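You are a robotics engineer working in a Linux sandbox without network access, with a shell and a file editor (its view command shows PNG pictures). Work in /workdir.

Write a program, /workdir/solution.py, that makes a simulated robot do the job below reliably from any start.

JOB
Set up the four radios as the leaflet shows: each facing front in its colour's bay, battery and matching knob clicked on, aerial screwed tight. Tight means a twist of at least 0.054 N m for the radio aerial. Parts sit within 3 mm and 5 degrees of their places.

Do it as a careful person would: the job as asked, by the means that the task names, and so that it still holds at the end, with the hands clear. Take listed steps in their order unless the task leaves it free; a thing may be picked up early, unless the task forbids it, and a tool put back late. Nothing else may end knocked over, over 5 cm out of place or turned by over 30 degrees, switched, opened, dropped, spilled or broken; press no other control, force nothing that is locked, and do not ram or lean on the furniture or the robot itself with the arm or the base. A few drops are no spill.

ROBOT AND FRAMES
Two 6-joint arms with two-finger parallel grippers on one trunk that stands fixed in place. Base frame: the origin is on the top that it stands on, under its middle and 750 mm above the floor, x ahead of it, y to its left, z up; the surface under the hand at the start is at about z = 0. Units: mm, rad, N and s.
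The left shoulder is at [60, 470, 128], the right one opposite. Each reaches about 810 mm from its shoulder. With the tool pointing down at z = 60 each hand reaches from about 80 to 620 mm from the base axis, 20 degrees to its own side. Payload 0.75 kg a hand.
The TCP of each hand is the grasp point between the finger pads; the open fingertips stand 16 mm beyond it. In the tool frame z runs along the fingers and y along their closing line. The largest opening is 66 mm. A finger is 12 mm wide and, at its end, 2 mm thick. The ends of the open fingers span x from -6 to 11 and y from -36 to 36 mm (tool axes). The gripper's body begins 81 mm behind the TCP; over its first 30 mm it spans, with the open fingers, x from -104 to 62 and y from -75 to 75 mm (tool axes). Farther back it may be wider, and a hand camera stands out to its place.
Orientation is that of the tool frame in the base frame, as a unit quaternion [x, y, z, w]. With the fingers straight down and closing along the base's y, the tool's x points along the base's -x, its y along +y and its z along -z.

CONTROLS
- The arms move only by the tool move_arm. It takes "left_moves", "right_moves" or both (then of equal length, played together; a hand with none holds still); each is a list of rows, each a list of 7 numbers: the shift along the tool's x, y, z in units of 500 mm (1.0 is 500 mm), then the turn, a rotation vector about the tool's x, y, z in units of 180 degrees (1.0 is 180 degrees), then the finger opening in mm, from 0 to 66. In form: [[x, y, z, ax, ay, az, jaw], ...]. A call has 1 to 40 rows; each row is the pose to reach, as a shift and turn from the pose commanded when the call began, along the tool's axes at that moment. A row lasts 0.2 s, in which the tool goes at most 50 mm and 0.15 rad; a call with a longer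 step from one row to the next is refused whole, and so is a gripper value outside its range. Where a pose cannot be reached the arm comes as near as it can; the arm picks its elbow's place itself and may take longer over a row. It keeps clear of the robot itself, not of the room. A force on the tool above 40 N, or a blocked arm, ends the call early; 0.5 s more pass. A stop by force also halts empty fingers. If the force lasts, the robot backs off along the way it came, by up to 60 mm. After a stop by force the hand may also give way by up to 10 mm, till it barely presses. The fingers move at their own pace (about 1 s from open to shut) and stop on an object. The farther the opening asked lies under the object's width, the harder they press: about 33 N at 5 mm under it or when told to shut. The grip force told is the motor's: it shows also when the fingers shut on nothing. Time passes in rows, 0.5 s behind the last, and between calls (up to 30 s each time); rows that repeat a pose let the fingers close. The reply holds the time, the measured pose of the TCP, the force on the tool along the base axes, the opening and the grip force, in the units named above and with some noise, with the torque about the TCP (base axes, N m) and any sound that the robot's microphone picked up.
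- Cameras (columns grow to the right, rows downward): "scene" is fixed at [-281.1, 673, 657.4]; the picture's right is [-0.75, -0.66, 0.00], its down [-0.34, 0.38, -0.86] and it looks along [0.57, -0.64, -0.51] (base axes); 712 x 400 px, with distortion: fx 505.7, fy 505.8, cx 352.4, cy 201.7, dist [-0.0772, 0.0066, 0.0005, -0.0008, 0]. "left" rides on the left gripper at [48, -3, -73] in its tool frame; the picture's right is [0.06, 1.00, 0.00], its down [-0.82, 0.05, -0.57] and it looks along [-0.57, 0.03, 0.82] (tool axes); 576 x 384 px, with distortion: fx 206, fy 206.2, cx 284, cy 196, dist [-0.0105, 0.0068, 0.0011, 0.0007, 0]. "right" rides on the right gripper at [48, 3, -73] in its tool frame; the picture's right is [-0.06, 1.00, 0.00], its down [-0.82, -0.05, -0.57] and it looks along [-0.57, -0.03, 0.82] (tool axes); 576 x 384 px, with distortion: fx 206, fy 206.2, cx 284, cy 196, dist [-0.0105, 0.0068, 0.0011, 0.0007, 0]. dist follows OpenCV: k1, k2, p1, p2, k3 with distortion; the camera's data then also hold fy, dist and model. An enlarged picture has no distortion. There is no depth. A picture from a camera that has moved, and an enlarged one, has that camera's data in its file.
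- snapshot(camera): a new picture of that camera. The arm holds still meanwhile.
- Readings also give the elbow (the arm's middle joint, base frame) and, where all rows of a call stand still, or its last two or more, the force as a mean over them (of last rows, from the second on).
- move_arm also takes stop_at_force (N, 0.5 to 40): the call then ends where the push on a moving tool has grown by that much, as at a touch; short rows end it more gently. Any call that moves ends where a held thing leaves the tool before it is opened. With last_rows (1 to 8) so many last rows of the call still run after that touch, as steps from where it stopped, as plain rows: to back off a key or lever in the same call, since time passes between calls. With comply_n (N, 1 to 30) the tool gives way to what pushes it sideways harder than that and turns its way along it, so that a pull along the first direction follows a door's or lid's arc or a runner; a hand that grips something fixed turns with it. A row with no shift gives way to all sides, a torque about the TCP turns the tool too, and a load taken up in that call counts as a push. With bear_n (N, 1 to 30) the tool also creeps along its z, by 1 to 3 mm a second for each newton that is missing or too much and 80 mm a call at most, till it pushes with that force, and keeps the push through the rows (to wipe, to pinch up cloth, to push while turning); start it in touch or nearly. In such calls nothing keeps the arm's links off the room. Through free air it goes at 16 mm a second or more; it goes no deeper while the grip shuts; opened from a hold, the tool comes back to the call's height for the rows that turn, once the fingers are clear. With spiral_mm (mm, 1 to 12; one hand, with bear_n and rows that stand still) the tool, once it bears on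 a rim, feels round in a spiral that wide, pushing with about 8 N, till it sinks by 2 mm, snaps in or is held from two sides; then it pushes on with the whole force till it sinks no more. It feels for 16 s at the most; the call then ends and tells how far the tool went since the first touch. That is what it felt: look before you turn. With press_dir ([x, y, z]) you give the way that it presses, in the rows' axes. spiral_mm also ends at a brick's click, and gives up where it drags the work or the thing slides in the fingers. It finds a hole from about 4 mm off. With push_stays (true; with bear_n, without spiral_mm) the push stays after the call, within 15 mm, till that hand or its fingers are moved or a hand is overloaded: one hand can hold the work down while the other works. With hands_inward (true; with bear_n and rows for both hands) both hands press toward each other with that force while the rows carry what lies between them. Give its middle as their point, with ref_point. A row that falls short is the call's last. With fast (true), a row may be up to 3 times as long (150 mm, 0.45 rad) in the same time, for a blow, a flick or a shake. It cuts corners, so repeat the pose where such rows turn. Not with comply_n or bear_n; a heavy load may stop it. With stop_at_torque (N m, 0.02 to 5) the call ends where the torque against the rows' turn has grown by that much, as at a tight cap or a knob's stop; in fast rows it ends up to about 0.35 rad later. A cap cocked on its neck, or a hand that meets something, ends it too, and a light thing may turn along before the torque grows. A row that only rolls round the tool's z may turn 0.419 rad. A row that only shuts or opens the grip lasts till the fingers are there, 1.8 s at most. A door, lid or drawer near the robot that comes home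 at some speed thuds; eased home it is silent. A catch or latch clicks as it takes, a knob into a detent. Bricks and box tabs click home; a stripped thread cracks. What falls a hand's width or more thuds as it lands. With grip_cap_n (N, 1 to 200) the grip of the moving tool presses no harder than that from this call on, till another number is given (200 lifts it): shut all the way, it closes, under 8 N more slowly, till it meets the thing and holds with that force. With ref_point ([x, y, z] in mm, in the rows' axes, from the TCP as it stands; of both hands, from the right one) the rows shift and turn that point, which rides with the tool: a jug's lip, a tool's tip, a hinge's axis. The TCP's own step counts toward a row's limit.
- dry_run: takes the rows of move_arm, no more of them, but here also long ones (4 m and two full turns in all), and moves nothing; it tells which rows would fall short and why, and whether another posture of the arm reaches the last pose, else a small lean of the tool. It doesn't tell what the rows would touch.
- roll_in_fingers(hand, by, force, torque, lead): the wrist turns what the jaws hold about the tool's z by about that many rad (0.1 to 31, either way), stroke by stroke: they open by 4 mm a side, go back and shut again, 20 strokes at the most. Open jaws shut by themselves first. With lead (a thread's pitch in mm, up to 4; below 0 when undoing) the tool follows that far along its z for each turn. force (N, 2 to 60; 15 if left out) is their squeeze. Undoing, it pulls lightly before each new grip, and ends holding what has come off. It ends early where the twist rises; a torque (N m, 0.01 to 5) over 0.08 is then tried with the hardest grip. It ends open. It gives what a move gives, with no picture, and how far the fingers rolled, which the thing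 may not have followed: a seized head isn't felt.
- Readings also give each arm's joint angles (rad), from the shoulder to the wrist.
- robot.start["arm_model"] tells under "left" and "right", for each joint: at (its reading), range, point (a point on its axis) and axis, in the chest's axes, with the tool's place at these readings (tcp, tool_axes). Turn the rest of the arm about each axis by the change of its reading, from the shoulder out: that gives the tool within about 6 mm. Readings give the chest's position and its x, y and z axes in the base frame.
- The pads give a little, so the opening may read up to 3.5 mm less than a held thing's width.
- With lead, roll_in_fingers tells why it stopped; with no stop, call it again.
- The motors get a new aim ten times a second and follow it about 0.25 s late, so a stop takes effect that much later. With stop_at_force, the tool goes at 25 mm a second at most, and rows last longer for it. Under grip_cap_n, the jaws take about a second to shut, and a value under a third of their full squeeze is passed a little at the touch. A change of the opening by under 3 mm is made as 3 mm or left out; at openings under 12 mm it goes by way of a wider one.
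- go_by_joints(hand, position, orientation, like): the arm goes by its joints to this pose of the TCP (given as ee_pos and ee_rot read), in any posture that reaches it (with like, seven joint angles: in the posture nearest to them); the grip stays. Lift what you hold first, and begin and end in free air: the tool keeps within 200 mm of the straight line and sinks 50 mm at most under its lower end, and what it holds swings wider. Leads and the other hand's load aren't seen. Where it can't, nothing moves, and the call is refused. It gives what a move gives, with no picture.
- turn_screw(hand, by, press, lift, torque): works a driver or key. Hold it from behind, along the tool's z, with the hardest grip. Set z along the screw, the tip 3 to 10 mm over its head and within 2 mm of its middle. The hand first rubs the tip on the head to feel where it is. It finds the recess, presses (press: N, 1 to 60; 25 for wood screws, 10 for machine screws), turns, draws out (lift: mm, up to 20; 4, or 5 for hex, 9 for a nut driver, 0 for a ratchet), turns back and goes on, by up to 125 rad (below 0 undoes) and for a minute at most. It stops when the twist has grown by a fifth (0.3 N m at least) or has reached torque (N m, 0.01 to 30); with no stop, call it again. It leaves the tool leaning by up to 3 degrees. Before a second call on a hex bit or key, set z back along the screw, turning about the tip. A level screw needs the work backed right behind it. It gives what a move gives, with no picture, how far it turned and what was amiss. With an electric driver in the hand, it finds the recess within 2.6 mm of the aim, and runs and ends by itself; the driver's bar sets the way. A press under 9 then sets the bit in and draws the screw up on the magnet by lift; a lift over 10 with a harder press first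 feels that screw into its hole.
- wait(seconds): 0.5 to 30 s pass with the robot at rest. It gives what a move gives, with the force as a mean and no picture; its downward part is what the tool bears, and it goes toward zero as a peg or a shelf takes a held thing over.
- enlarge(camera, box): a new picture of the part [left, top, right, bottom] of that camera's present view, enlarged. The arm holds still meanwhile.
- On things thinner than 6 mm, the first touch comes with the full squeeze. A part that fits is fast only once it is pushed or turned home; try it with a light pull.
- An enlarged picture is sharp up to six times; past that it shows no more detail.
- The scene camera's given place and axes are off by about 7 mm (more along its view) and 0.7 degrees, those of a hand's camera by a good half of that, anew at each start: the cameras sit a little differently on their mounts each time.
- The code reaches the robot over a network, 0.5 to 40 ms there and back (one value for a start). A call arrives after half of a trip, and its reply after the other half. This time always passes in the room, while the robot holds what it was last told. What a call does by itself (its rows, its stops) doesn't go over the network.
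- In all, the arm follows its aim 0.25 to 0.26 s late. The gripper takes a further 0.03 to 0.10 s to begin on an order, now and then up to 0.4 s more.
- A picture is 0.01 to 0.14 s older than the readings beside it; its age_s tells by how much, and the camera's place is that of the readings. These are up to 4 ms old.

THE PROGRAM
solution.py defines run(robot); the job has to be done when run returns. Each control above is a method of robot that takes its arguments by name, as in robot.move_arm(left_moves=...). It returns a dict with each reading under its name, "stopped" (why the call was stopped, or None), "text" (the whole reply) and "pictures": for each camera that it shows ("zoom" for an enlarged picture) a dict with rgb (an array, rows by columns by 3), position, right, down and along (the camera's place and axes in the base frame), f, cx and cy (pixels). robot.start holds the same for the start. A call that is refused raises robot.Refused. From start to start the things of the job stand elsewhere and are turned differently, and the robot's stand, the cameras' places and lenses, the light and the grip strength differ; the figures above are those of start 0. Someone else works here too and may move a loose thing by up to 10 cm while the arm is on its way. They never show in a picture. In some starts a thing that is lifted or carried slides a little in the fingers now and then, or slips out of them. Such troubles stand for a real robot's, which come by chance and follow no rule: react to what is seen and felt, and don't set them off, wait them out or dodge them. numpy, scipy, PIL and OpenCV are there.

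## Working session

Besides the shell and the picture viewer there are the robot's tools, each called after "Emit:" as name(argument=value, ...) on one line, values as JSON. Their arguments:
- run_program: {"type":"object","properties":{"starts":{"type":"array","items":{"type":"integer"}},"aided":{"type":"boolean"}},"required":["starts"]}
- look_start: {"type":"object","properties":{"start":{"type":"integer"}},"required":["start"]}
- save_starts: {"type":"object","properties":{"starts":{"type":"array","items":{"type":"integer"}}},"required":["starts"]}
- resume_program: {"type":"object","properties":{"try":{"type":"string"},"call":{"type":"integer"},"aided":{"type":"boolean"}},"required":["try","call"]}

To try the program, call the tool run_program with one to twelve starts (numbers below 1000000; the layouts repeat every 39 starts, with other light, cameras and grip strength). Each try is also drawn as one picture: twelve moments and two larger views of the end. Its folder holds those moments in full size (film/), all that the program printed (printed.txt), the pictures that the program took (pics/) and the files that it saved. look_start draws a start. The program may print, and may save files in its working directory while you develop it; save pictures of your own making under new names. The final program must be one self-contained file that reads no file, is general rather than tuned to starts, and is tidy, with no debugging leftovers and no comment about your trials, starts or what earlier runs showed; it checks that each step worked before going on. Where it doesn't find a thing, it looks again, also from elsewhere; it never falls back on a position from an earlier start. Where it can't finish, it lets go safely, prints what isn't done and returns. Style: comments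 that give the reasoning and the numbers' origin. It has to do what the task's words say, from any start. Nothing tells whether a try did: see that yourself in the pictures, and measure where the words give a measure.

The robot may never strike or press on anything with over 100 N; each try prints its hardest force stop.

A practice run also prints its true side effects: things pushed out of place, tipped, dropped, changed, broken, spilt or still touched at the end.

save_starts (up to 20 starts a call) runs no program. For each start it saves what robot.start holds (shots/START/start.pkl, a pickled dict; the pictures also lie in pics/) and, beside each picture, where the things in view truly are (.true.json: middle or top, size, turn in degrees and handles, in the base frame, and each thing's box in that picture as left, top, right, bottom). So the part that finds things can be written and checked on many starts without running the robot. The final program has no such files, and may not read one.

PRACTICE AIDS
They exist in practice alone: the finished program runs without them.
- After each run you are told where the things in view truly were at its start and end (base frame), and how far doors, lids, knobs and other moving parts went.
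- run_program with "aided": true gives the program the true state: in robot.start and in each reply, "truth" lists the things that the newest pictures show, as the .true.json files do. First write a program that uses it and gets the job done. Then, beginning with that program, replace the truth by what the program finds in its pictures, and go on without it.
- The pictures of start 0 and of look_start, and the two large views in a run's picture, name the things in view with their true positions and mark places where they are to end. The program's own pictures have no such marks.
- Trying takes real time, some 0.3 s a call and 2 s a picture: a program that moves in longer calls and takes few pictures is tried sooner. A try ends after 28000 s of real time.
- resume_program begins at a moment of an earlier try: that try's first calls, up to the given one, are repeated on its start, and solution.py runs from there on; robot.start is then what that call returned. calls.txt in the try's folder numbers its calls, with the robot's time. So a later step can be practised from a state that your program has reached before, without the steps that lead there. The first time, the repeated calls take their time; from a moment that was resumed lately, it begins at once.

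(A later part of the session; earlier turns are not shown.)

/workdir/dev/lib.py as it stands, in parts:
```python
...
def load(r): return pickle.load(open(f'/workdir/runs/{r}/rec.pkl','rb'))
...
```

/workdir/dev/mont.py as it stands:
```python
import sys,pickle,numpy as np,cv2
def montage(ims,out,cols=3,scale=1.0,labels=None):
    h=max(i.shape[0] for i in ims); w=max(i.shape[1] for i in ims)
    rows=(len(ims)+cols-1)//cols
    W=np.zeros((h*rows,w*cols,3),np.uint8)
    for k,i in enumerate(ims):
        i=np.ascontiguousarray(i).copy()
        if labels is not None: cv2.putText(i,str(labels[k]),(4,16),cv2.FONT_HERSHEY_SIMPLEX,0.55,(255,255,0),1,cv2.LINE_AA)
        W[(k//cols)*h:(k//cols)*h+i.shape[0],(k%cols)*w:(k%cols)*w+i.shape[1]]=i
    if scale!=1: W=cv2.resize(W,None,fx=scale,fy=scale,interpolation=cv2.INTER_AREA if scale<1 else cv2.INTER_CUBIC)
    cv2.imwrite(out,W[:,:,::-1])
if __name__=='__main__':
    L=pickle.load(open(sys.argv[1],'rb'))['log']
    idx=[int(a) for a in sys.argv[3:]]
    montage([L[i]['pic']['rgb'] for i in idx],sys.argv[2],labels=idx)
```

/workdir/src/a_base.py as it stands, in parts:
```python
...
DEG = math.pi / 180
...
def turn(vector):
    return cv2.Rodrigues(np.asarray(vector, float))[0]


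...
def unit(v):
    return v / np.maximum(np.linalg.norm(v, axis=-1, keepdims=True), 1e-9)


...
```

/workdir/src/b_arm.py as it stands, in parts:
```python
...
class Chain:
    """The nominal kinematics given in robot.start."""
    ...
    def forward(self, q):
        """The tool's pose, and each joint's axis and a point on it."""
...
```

View /workdir/pics/a.png

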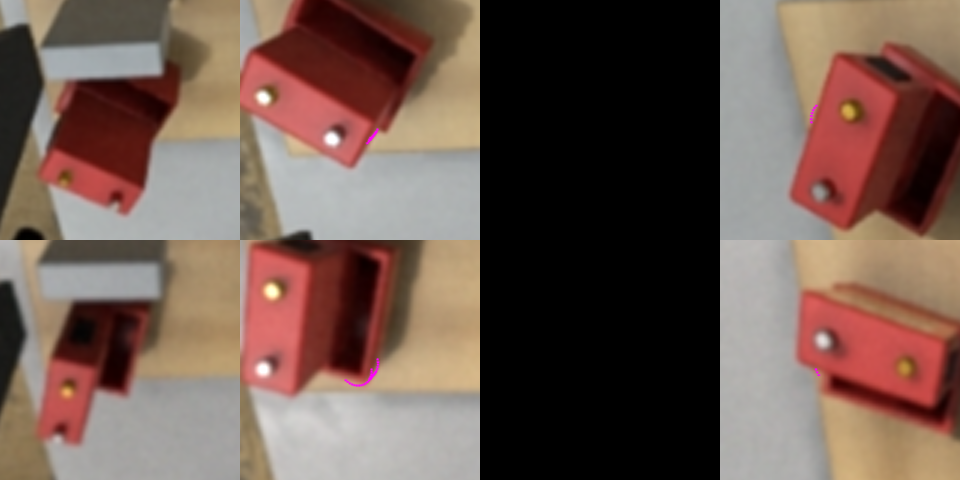

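```bash
cd /workdir; cat > dev/t6.py <<'E'
from lib import *
import re
for run in sys.argv[1:]:
    st,log,notes=load(run);_,states=pickle.load(open(f'/workdir/runs/{run}/states.pkl','rb'))
    ends=[int(m[1]) for m in re.finditer(r'\[(\d+)\]      push',open(f'/workdir/runs/{run}/log.txt').read())]
    for e in ends:
        i=e-1
        while log[i-1][0]=='move_arm' and len(list(log[i-1][1].values())[0])==1 and i>e-21: i-=1
        S=pickle.loads(states[i]);side=list(log[i][1])[0].split('_')[0];A=[a for a in S['arms'] if a['side']==side][0]
        if A['held'] is None or S['parts'][A['held']]['name']!='battery': continue
        out=[]
        for j in range(i,e):
            r=log[j][2];p=np.array(r[side+'_ee_pos']);b=min((t for t in r['truth'] if 'battery' in t['name']),key=lambda t:np.linalg.norm(np.array(t['centre'])-p))
            rad=min((t for t in r['truth'] if 'crew radio' in t['name'] and 'board' not in t['name']),key=lambda t:np.linalg.norm(np.array(t['centre'])-p))
            R=turn(Z*rad['yaw']*DEG);F=R.T@r[side+'_wrist_force']
            out.append(f"{b['centre'][2]-64:.0f}:{F[0]:.0f},{F[1]:.0f},{F[2]:.0f}")
        o=R.T@unit(np.r_[p[:2]-(60,470 if side=='left' else -470),0])
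        print(run[-7:],e,o[:2].round(1),' '.join(out))
E
cd dev; python t6.py 025_start4 025_start6 025_start7 025_start8
```

```text
_start4 309 [-1.   0.1] 13:3,1,12 13:4,1,13 13:3,2,15 4:-6,3,7 3:-5,3,7 1:-5,3,8 1:-6,4,8
_start4 355 [-1.   0.2] 13:-3,2,13 13:-2,2,15 12:-1,3,15 7:-6,5,9 5:-6,4,9 1:-6,4,7 1:-7,3,4
_start4 409 [0.7 0.7] 19:-3,-2,-2 19:-4,-0,1 16:-4,-0,0 15:-5,-1,2 15:-6,-1,5 15:-10,-2,7 15:-8,-1,8 15:-11,-2,11 15:-14,-3,12 15:-15,-2,15 14:-13,-2,15 14:-18,-7,16 14:-19,-7,16 14:-16,-0,21
_start4 484 [0.6 0.8] 18:-3,-1,3 15:-2,-1,3 15:-4,-1,6 15:-5,-2,8 15:-5,-2,10 15:-5,-2,12 15:-6,-3,14 15:-6,1,15 15:-6,0,16 14:-7,-2,16 14:-9,-4,17 14:-10,-5,18 14:-11,-5,19 14:-11,-5,20 13:-12,-7,21
_start6 300 [-0.1  1. ] 15:1,-8,1 15:2,-12,3 14:2,-12,5 14:1,-6,8 14:1,-9,7 14:1,0,12 13:1,-9,9 13:1,-6,10 13:-1,1,15 7:0,-5,9 5:-1,6,11 2:-2,5,11 0:-0,-2,6 0:0,-2,9
_start6 356 [0. 1.] 14:-0,2,10 14:-2,-4,7 14:-1,-7,7 14:0,-3,12 14:-2,1,12 14:-1,2,12 14:-0,4,16 14:-1,-2,8 14:-1,5,16 14:0,1,14 13:1,5,19 13:-1,3,18 13:1,-4,13 5:-0,0,10 4:-0,-3,9 1:0,-6,7 0:-1,-0,18
_start6 402 [ 0.7 -0.7] 13:6,-5,12 12:5,-4,16 8:7,-6,10 3:5,-2,9 1:5,0,10 0:5,1,17
_start6 453 [ 0.8 -0.6] 9:8,-4,8 8:8,-4,9 7:7,-5,7 6:8,-4,8 6:9,-4,9 5:11,-4,9 5:11,-6,10 3:11,-5,9 2:12,-3,10 2:11,-4,11 2:10,-4,12 1:14,-4,11 0:10,-2,12
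_start7 250 [ 0.8 -0.6] 13:-2,1,14 10:2,-1,7 7:1,-1,8 3:1,-1,9 2:1,-0,9 0:-2,1,13 0:-2,2,15
_start7 300 [ 0.9 -0.5] 13:-1,1,13 13:-2,-0,14 5:2,-1,7 4:-0,-1,7 4:1,-1,7 3:1,-2,7 3:1,-1,8 3:1,-2,8 2:1,-1,9 1:3,-0,7 0:-0,0,8
_start8 232 [-0.4 -0.9] 13:1,3,12 13:1,2,15 12:-1,0,15 6:-2,-4,8 4:-2,-3,7 4:-2,-3,8 3:-2,-4,8 2:-2,-4,8 0:-2,-2,11 0:-1,0,19
_start8 281 [-0.2 -1. ] 13:1,2,12 13:0,3,14 12:-2,-0,16 6:-2,-3,9 4:-2,-4,9 4:-2,-4,8 3:-3,-3,8 3:-3,-2,7 1:-2,-1,9 0:-3,0,20
_start8 342 [-0.4  0.9] 15:-1,5,6 16:3,-4,-2 16:3,-4,-4 16:3,-4,-2 16:3,-4,-2 16:3,-3,-3 16:1,2,-0 16:3,-2,-2 16:4,-5,-4 16:3,-4,-4 16:4,-4,-4 16:4,-5,-4 17:3,-4,-3 16:-2,6,6 15:-2,6,7 15:-1,5,8 14:-0,5,7 14:-0,3,8 14:0,3,10 14:2,2,11
```

```bash
cd /workdir; cat > dev/t7.py <<'E'
from lib import *
import re
D=[]
for run in sys.argv[1:]:
    st,log,notes=load(run);_,states=pickle.load(open(f'/workdir/runs/{run}/states.pkl','rb'))
    ends=[int(m[1]) for m in re.finditer(r'\[(\d+)\]      push',open(f'/workdir/runs/{run}/log.txt').read())]
    for e in ends:
        i=e-1
        while log[i-1][0]=='move_arm' and len(list(log[i-1][1].values())[0])==1 and i>e-21: i-=1
        side=list(log[i][1])[0].split('_')[0];ch=Chain(st,side);rows=[]
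        for j in range(i,e):
            S=pickle.loads(states[j+1]);A=[a for a in S['arms'] if a['side']==side][0];r=log[j][2]
            T,ax,pt=ch.forward(A['q']);tau=np.cross(ax,T[:3,3]-pt)@r[side+'_wrist_force']/1000+ax@r[side+'_wrist_torque']
            rows.append(np.r_[A['aim_q']-A['q'],tau])
        rows=np.array(rows);D.append(rows-rows.mean(0))
D=np.concatenate(D)
for j in range(6):
    k=D[:,j]@D[:,6+j]/(D[:,j]@D[:,j]);print(j,'K',round(-k,1),'corr',round(np.corrcoef(D[:,j],D[:,6+j])[0,1],2),'sd e',round(D[:,j].std()/DEG,2))
E
cd dev; python t7.py 025_start4 025_start6 025_start7 025_start8
```

```text
0 K 120.3 corr -0.81 sd e 0.2
1 K 111.1 corr -0.64 sd e 0.75
2 K 117.7 corr -0.48 sd e 0.33
3 K 49.6 corr -0.72 sd e 0.21
4 K 59.9 corr -0.52 sd e 0.38
5 K 12.8 corr -0.9 sd e 0.38
```

```bash
cd /workdir; cat > dev/t8.py <<'E'
from lib import *
import re
for run in sys.argv[1:]:
    st,log,notes=load(run);txt=open(f'/workdir/runs/{run}/log.txt').read()
    for blk in txt.split('install aerial')[1:]:
        r=[int(m[1]) for m in re.finditer(r'\[(\d+)\]      roll',blk)]
        if not r: continue
        side=list(log[r[0]-1][1])[0].split('_')[0];i0=r[0]-2
        while log[i0][0]!='move_arm': i0-=1
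        p0=np.array(log[i0][2][side+'_ee_pos']);out=[]
        for j in range(r[0]-1,r[-1]):
            p=np.array(log[j][2][side+'_ee_pos'])-p0;n=len(log[j][1][side+'_moves'])
            out.append(('S' if j+1 in r else 'b' if n>3 else 'n' if n==1 else 'g')+f"{p[2]:.0f}"+(f"({np.hypot(*p[:2]):.0f})" if np.hypot(*p[:2])>2 else ''))
        print(run[-7:],r[0],' '.join(out))
E
cd dev; python t8.py 025_start4 025_start6 025_start8 023_start0
```

```text
_start4 684 S-0 g-0 b-1 n-1 g-1 S-0 g-0 b1 n1 g1 S1 g2 b2 n2 g2 S2 g2 b3 n-0 g-1 S-1 g-2 n-2 g-2 S-2(2)
_start4 744 S-0 g0 b-4 n-4 g-3 S-3 g-3 b-2 n-2 g-2 S-1 g-1 b-0 n-0 g-0 S-0 g0 b0 n-2 g-3 S-3 g-3 n-3 g-3 S-3
_start4 805 S0 g0 b-1 n-1 g-1 S-2 g-2 b-2(3) n-1 g-0 S1 g1 b2 n2 g2 S1 g1 n-9 g-9 S-8
_start4 859 S-2 g-2 b-3 n-3 g-3 S-4 g-4 b-4 n-4 g-4 S-5 g-5 b-5 n-5 g-5 S-6 g-6 b-6 n-6 g-5 S-5 g-5 n-7 g-7(2) S-7(2)
_start6 649 S1 g-4 b-13 n-10(4) g-9(4) S-3(3) g-3(3) b-2(3) n-8 g-7 S-2 g-1 b-3 n-4 g-3 S-1(2) g-2(2) n-2(2) g-1(3) S-1(3)
_start6 704 S0 g0 b3 n-0(3) g-0(3) S-1(4) g2(3) b2(3) n-3(3) g-3(3) S-3(5) g-3(5) b0(4) n-2(2) g-2(3) S-2(3) g-2(3) n-2(3) g-2(3) S-2(3)
_start6 760 S-1 g-3 b-5 n0 g0 S2 g2 b2 n2(2) g2 S2 g2 b2(2) n-3 g-3 S-3 g-3 n-3 g-3 S-3
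_start6 818 S-1 g-1 b-2 n-3 g-3 S-3(2) g-3(2) b-4(3) n-1(2) g-1(2) S-1 g0 b0 n-0(2) g-2(2) S-3(3) g-3(2) n-3 g-3 S-3(2)
_start8 551 S-0 g0 b-10(2) n-5 g-5 S-6 g-6(2) b-6(2) n-5 g-3(2) S-3 g-3(3) b-3(4) n-3 g-2 S-3(2) g-3(2) b-3 n-3(3) g-2(3) S-2(2) g-2(3) n-3 g-3 S-3
_start8 611 S0 g0 b-0 n-0(4) g-0(5) S-1(4) g-1(5) b-2(5) n-2(4) g-2(3) S-4(4) g-4(4) b-4(4) n-4(3) g-5(4) S-6(5) g-6(4) b-6(4) n-3(4) g-3(4) S-3(3) g-3(4) n-3(4) g-3(3) S-3(3)
_start8 685 S0 g1 b-9 n-9 g-9 S-7(3) g-7(3) b-8(3) n-1(2) g-1(2) S0(2) g3(3) b3(3) n-1(3) g-1(2) S-1(2) g-4(2) b-0(3) n-2(3) g-4(3) S-4(2)
_start0 637 S-0 g-0 b-4 n-5 g-5 S-4 g-4 b-2 n-2 g-2 S-3 g-2 b-2 n-1 g-1 S-1 g-1 b-1 n-1 g-3 S-3
_start0 693 S-0 g-0 b-3 n-2 g-1 S-1 g-1 b-0 n-0 g-0 S-0 g0 b1 n0 g0 S0 g0 b0 n-2 g-3 S-3
_start0 751 S-1 g-2 n-4(2) g-3(3) S-4 g-4 n-4(2) g-4(2) S-4(2) g-3(3) n-3(3) g-2(2) S-2(2) g-2(2) n-1(2) g-1(2) S-1(2) g-1(2) n-1(3) g-1(3) S-1(2) g-3(2) n-1 g-1 S-1 g-1 n-2 g-2 S-2 g-2(2) n-2 g-2 S-2 g-4 n-4(2) g-4(2) S-4(2) g-4(2) n-2(3) g-2(2) S-2(2) g-1(2) n-1 g-0 S-0
```

```bash
cd /workdir; ls; ls src dev runs | head -120; wc -l src/*.py; cat src/a_base.py src/b_arm.py
```

```text
__pycache__
dev
pics
runs
shots
solution.py
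src
start0
dev:
an4.py
build.sh
cal0.py
cal1.py
cal10.py
cal11.py
cal2.py
cal3.py
cal4.py
cal5.py
cal6.py
cal7.py
cal8.py
cal9.py
calx.pkl
cam_true.pkl
e1.py
e2.py
e3.py
e4.py
e5.py
e6.py
events.py
explib.py
geo.pkl
hook.py
kin.py
lib.py
mont.py
replay.py
rs.py
show.py
sum.sh
t1.py
t2.py
t3.py
t4.py
t5.py
t6.py
t7.py
t8.py
v1.py
vis.py
x1.py
x10.py
x2.py
x3.py
x4.py
x5.py
x6.py
x7.py
x8.py
x9.py

runs:
002_start1
003_start0
004_start0
005_start0
005_start16
005_start7
006_start7
007_start0
007_start16
009_start10
009_start6
010_start6
011_start0
012_start0
013_start0
014_start0
015_start0
016_start0
017_start0
018_start0
019_start0
020_start0
020_start1
020_start2
020_start3
021_start1
022_start1
023_start0
023_start2
023_start4
023_start5
023_start6
023_start7
024_start2
025_start10
025_start4
025_start5
025_start6
025_start7
025_start8

src:
a_base.py
b_arm.py
c_shapes.py
d_vision.py
e_job.py
   99 src/a_base.py
  255 src/b_arm.py
  144 src/c_shapes.py
  352 src/d_vision.py
  605 src/e_job.py
 1455 total
"""Sets up four radios in their charger: radios, batteries, knobs, aerials, in the leaflet's order.

The arms' readings are off by degrees and the fits leave about a millimetre of room, so everything
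rests on the hand cameras: models of the parts are fitted to the edges in the pictures, first to
calibrate each arm, then from close by before every grasp and every insertion.
Units are mm, rad and N unless a name or comment says degrees. Poses are 4 x 4 matrices.
"""
import itertools
import math

import cv2
import numpy as np
from scipy.optimize import least_squares, nnls
from scipy.spatial.transform import Rotation

DEG = math.pi / 180
X, Y, Z = np.eye(3)


class Trouble(Exception):
    """A step did not work; the text says which."""


class Lost(Trouble):
    """A part is not where it was thought to be."""

    def __init__(self, part):
        super().__init__(f'the {part} is not where it was')
        self.part = part


# ---------------------------------------------------------------- poses

def pose(rotation=None, position=(0, 0, 0)):
    T = np.eye(4)
    T[:3, 3] = position
    if rotation is not None:
        T[:3, :3] = rotation
    return T


def turn(vector):
    return cv2.Rodrigues(np.asarray(vector, float))[0]


def shift(x=0.0, y=0.0, z=0.0):
    return pose(None, (x, y, z))


def upright(x, y, z, yaw):
    return pose(turn(Z * yaw), (x, y, z))


def inverse(T):
    return pose(T[:3, :3].T, -T[:3, :3].T @ T[:3, 3])


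def apply(T, points):
    return np.asarray(points, float) @ T[:3, :3].T + T[:3, 3]


def from_twist(v):
    return pose(turn(v[3:]), v[:3])


def to_twist(T):
    return np.r_[T[:3, 3], Rotation.from_matrix(T[:3, :3]).as_rotvec()]


def yaw_of(T):
    return math.atan2(T[1, 0], T[0, 0])


def tilt_of(T):
    return math.acos(min(1.0, T[2, 2]))


def unit(v):
    return v / np.maximum(np.linalg.norm(v, axis=-1, keepdims=True), 1e-9)


def wrap(angle):
    return (angle + math.pi) % (2 * math.pi) - math.pi


def axes_pose(axes, position):
    """Pose from three rounded axes, made orthonormal again."""
    u, _, v = np.linalg.svd(np.transpose(axes))
    return pose(u @ v, position)


def camera_pose(picture):
    return axes_pose([picture['right'], picture['down'], picture['along']], picture['position'])


def hand_down(position, yaw):
    """Tool pose with the fingers straight down and the camera on the side that yaw points to."""
    return pose(turn(Z * yaw) @ np.diag([1.0, -1.0, -1.0]), position)


# ---------------------------------------------------------------- one arm

JOINTS = [0, 1, 3, 4, 5, 6]     # the third of the seven readings is no joint
WRIST = 200.0                   # from the wrist's centre to the TCP (arm model)
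STRETCH = 600.0                 # shoulder to wrist: 606 when straight, less a margin
ELBOW_CRANK = 0.197             # the elbow's reading when the arm is straight (arm model)
ROLL_LIMIT = 164 * DEG          # the robot allows the last joint 170 degrees each way
FINGERTIP = 16.0
PAD_X = 2.6                     # the middle of the pads lies this far along the tool's x
# Friction holds a joint until its command leads by about this much. These are three quarters of
# the measured leads, so that making up for them errs on the short side.
PLAY = np.array([0.17, 0.80, 0.50, 0.18, 0.28, 0.20]) * DEG


class Chain:
    """The nominal kinematics given in robot.start."""

    def __init__(self, start, side):
        model, chest = start['arm_model'][side], np.array(start['chest position'])
        # The left arm is the right one's mirror image; its joints are counted the other way to treat both alike.
        self.sense = np.array([-1, 1, 1, -1, 1, -1]) if side == 'left' else np.ones(6)
        self.at = self.angles(model['at'])
        self.points = np.array(model['point'])[JOINTS] + chest
        self.axes = unit(np.array(model['axis'])[JOINTS]) * self.sense[:, None]
        self.tool = axes_pose(model['tool_axes'], model['tcp'] + chest)
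        self.shoulder = self.points[1]

    def angles(self, readings):
        return np.array(readings)[JOINTS] * self.sense

    def forward(self, q):
        """The tool's pose, and each joint's axis and a point on it."""
        T, axes, points = np.eye(4), [], []
        for axis, point, angle in zip(self.axes, self.points, q - self.at):
            axes.append(T[:3, :3] @ axis)
            points.append(apply(T, point))
            R = turn(axis * angle)
            T = T @ pose(R, point - R @ point)
        return T @ self.tool, np.array(axes), np.array(points)

    def solve(self, goal, q):
        """Joint angles for a pose, by Newton's method from q."""
        for _ in range(40):
            T, axes, points = self.forward(q)
            spin = to_twist(goal @ inverse(T))[3:]
            error = np.r_[goal[:3, 3] - T[:3, 3], WRIST * spin]
            if np.abs(error).max() < 2e-3:
                break
            J = np.r_[np.cross(axes, T[:3, 3] - points).T, WRIST * axes.T]
            step = np.linalg.solve(J.T @ J + np.eye(6), J.T @ error)
            q = q + step / max(1.0, np.abs(step).max() / 0.4)
        return q

    def overhang(self, q):
        """How far the hand hangs out from the shoulder and elbow (m): their load goes with it."""
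        T, axes, points = self.forward(q)
        return np.array([axes[j] @ np.cross(T[:3, 3] - points[j], -Z) if j in (1, 2) else 0.0
                         for j in range(6)]) / 1000


class Arm:
    """Moves one hand to true poses, given a calibration of its readings."""

    # The calibration: joint offsets, shift and turn of the arm's foot, shift and turn of the camera
    # on its mount, sag of shoulder and elbow per metre of overhang. SPREAD is what to expect of each.
    SPREAD = np.r_[[2.5 * DEG] * 6, [6.0] * 3, [0.7 * DEG] * 3, [4.0] * 3, [0.5 * DEG] * 3, [1.5 * DEG] * 2]

    def __init__(self, robot, side):
        self.robot, self.side = robot, side
        self.sign = 1 if side == 'left' else -1
        self.chain = Chain(robot.start, side)
        self.cal = np.zeros(len(self.SPREAD))
        self.clicked = False
        self.take_readings(robot.start)
        self.mount = inverse(self.read) @ camera_pose(robot.start['pictures'][side])
        self.jaw = 66.0
        self.held = None
        self.white = None           # the table's colour in this camera
        self.mount_misfit = None    # how well a pose of the camera explains the fingers' edges
        self.forget_command()

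    def take_readings(self, reply):
        side = self.side
        self.read = pose(Rotation.from_quat(reply[side + '_ee_rot']).as_matrix(), reply[side + '_ee_pos'])
        # The pose is read more finely than the joints, so their angles are worked out from it.
        self.q = self.chain.solve(self.read, self.chain.angles(reply[side + '_joint angles']))
        self.force = np.array(reply[side + '_wrist_force'])
        self.width = reply[side + '_gripper_width']
        self.reply = reply
        self.clicked |= 'snap' in reply['text'] or 'click' in reply['text']

    def forget_command(self):
        """Rows count from the commanded pose, which is never told; after a stop it is near the tool."""
        self.aim, self.aim_q, self.play = self.read.copy(), self.q.copy(), np.zeros(6)

    def offsets(self, q, cal):
        return cal[:6] + np.r_[0, cal[18:20], 0, 0, 0] * self.chain.overhang(q)

    def foot(self, cal):
        return shift(*self.chain.shoulder) @ from_twist(cal[6:12]) @ shift(*-self.chain.shoulder)

    def tool_at(self, q, cal=None):
        cal = self.cal if cal is None else cal
        return self.foot(cal) @ self.chain.forward(q + self.offsets(q, cal))[0]

    def eye(self, cal=None):
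        """The camera's true pose in the tool frame."""
        return self.mount @ from_twist((self.cal if cal is None else cal)[12:18])

    @property
    def tool(self):
        return self.tool_at(self.q)

    def joints_for(self, goal, near=None):
        """Readings at which the tool is truly at goal: near given ones, else elbow up, wrist unwound."""
        if near is None:
            out = goal[:3, 3] - WRIST * goal[:3, 2] - self.chain.shoulder
            bearing = math.atan2(out[1], out[0])
            bend = math.acos(min(np.linalg.norm(out) / 606, 0.995))
            shoulder = math.acos(unit(out)[2]) - bend - ELBOW_CRANK
            elbow = 2 * bend + ELBOW_CRANK
            seed = np.array([bearing, shoulder, elbow, 0.0, math.pi - shoulder - elbow,
                             wrap(bearing - yaw_of(goal) + math.pi)])
        else:
            seed = near + self.offsets(near, self.cal)
        true = self.chain.solve(inverse(self.foot(self.cal)) @ goal, seed)
        q = true - self.offsets(true - self.offsets(true, self.cal), self.cal)
        if near is None:
            q[5] = wrap(q[5])
        return q

    def stretch(self, goal):
        return np.linalg.norm(apply(goal, -WRIST * Z) - apply(self.foot(self.cal), self.chain.shoulder))

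    def roll_at(self, goal):
        """About what the last joint reads at a pose with the fingers down."""
        out = goal[:3, 3] - apply(self.foot(self.cal), self.chain.shoulder)
        return wrap(math.atan2(out[1], out[0]) - yaw_of(goal) + math.pi - self.cal[5])

    def tip(self):
        """The lowest point of the fingers or of what they hold, in the tool frame."""
        if self.held is None:
            return FINGERTIP * Z
        return self.held.in_hand[:3, 3]

    def leaned(self, goal):
        """The pose itself, or, if that is too far out, leaned about its tip just enough to reach it."""
        tip = apply(goal, self.tip())
        axis = unit(np.cross(tip - self.chain.shoulder, Z))
        step = shift(*tip) @ pose(turn(axis * 0.25 * DEG)) @ shift(*-tip)
        for _ in range(200):
            if self.stretch(goal) <= STRETCH:
                break
            goal = step @ goal
        return goal

    def send(self, aims, **options):
        """Plays commanded poses as rows. False if the robot ended the call early."""
        for first in range(0, len(aims), 40):
            part = aims[first:first + 40]
            twists = [to_twist(inverse(self.aim) @ T) for T in part]
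            rows = [[float(v) for v in (*t[:3] / 500, *t[3:] / math.pi, self.jaw)] for t in twists]
            self.take_readings(self.robot.move_arm(**{self.side + '_moves': rows}, **options))
            if self.reply['stopped'] or 'out of reach' in self.reply['text']:
                self.forget_command()
                return False
            self.aim = part[-1]
            self.aim_q = self.chain.solve(self.aim, self.q)
        return True

    def follow(self, path, least=0.05 * DEG):
        """Leads the joints through a list of readings. A joint that turns back is first taken across
        its play, or the joints would set off one after the other and the tool would swerve."""
        lead = self.aim_q - self.q - self.play * PLAY
        wanted, aims, last = self.q.copy(), [], self.aim
        for q in path:
            moves = np.abs(q - wanted) > least
            self.play = np.where(moves, np.sign(q - wanted), self.play)
            wanted = np.where(moves, q, wanted)
            aim = self.chain.forward(wanted + lead + self.play * PLAY)[0]
            step = to_twist(inverse(last) @ aim)
            count = math.ceil(max(np.linalg.norm(step[:3]) / 48, np.linalg.norm(step[3:]) / 0.145, 0.5))
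            aims += [last @ from_twist(step * (k + 1) / count) for k in range(count)]
            last = aim
        return self.send(aims)

    def move(self, goal, pace=35.0):
        """Straight to a true pose, at pace mm a row, easing in and out."""
        goal, here = self.leaned(goal), self.tool
        end = self.joints_for(goal)
        end[5] = np.clip(end[5], -ROLL_LIMIT - 3 * DEG, ROLL_LIMIT + 3 * DEG)
        way = goal[:3, 3] - here[:3, 3]
        angle = max(abs(end[5] - self.q[5]), np.linalg.norm(to_twist(inverse(here) @ goal)[3:]))
        count = math.ceil(1.3 * max(np.linalg.norm(way) / pace, angle / 0.13, 0.5))
        path, q = [], self.q
        for s in np.arange(1, count) / count:
            s -= 0.5 * math.sin(2 * math.pi * s) / (2 * math.pi)
            T = self.tool_at(self.q + s * (end - self.q))
            q = self.joints_for(self.leaned(pose(T[:3, :3], here[:3, 3] + s * way)), q)
            path.append(q)
        return self.follow(path + [end])

    def miss(self, goal):
        """What the tip lacks of its place at the tool pose goal: shift and turn along the base axes."""
        here = self.tool
        return np.r_[apply(goal, self.tip()) - apply(here, self.tip()), to_twist(goal @ inverse(here))[3:]]

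    def nudge(self, goal):
        """One small step toward goal. A joint goes on in its last direction exactly but turns back
        only roughly, so turning back has to earn its cost."""
        within = np.array([0.45, 0.45, 2.0, 0.6 * DEG, 0.6 * DEG, 0.6 * DEG])    # errors that count alike
        _, axes, points = self.chain.forward(self.q)
        J = np.r_[np.cross(axes, apply(self.read, self.tip()) - points).T, axes.T] / within[:, None]
        error, best = self.miss(goal) / within, None
        for back in itertools.product((False, True), repeat=6):
            signs = np.where(self.play < 0, -1, 1) * np.where(back, -1, 1)
            sizes, rest = nnls(np.r_[J * signs, np.eye(6) / DEG * 0.5], np.r_[error, np.zeros(6)])
            cost = rest ** 2 + np.dot(back, [1, 1, 3, 1, 3, 0.5])
            if best is None or cost < best[0]:
                best = cost, sizes * signs
        return self.follow([self.q + best[1]], least=0.01 * DEG)

    def glide(self, goal, touch=math.inf):
        """Sinks to goal in steps of 3 mm, steering on the way: joints that keep moving hold a line far
        better than joints that are corrected from rest. Ends early once the tool bears touch N more."""
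        height, free = -self.miss(goal)[2], self.force[2]
        for above in np.linspace(height, 0, max(1, round(height / 3)) + 1)[1:]:
            if not self.nudge(self.leaned(shift(z=above) @ goal)) or self.force[2] - free > touch:
                break

    def push(self, goal, force):
        """Pushes straight toward goal, 2 mm at a time, until something clicks or bears force N.
        The soft joints would let the hand veer outward under that load, so it is steered back at each step."""
        for _ in range(20):
            done = self.clicked     # the click comes a millimetre or two before the end
            self.nudge(shift(z=max(-5.0, -self.miss(goal)[2] - 2)) @ goal)
            if done or self.force[2] > force:
                break

    def press(self, force, seconds=2.4, **options):
        """Creeps along the tool's z until it pushes with that force."""
        self.send([self.aim] * round(seconds / 0.2), bear_n=force, **options)
        self.forget_command()

    def roll(self, angle, step=0.4, **options):
        """Turns the last joint alone, by step a row, so that the hand keeps its place. Gives how far it got."""
        before, count = self.q[5], math.ceil(abs(angle) / step)
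        self.play[5] = np.sign(angle)
        self.send([self.aim @ pose(turn(Z * angle * (k + 1) / count)) for k in range(count)], **options)
        return self.q[5] - before

    def grip(self, opening):
        self.jaw = float(opening)
        self.send([self.aim] * 2)
```

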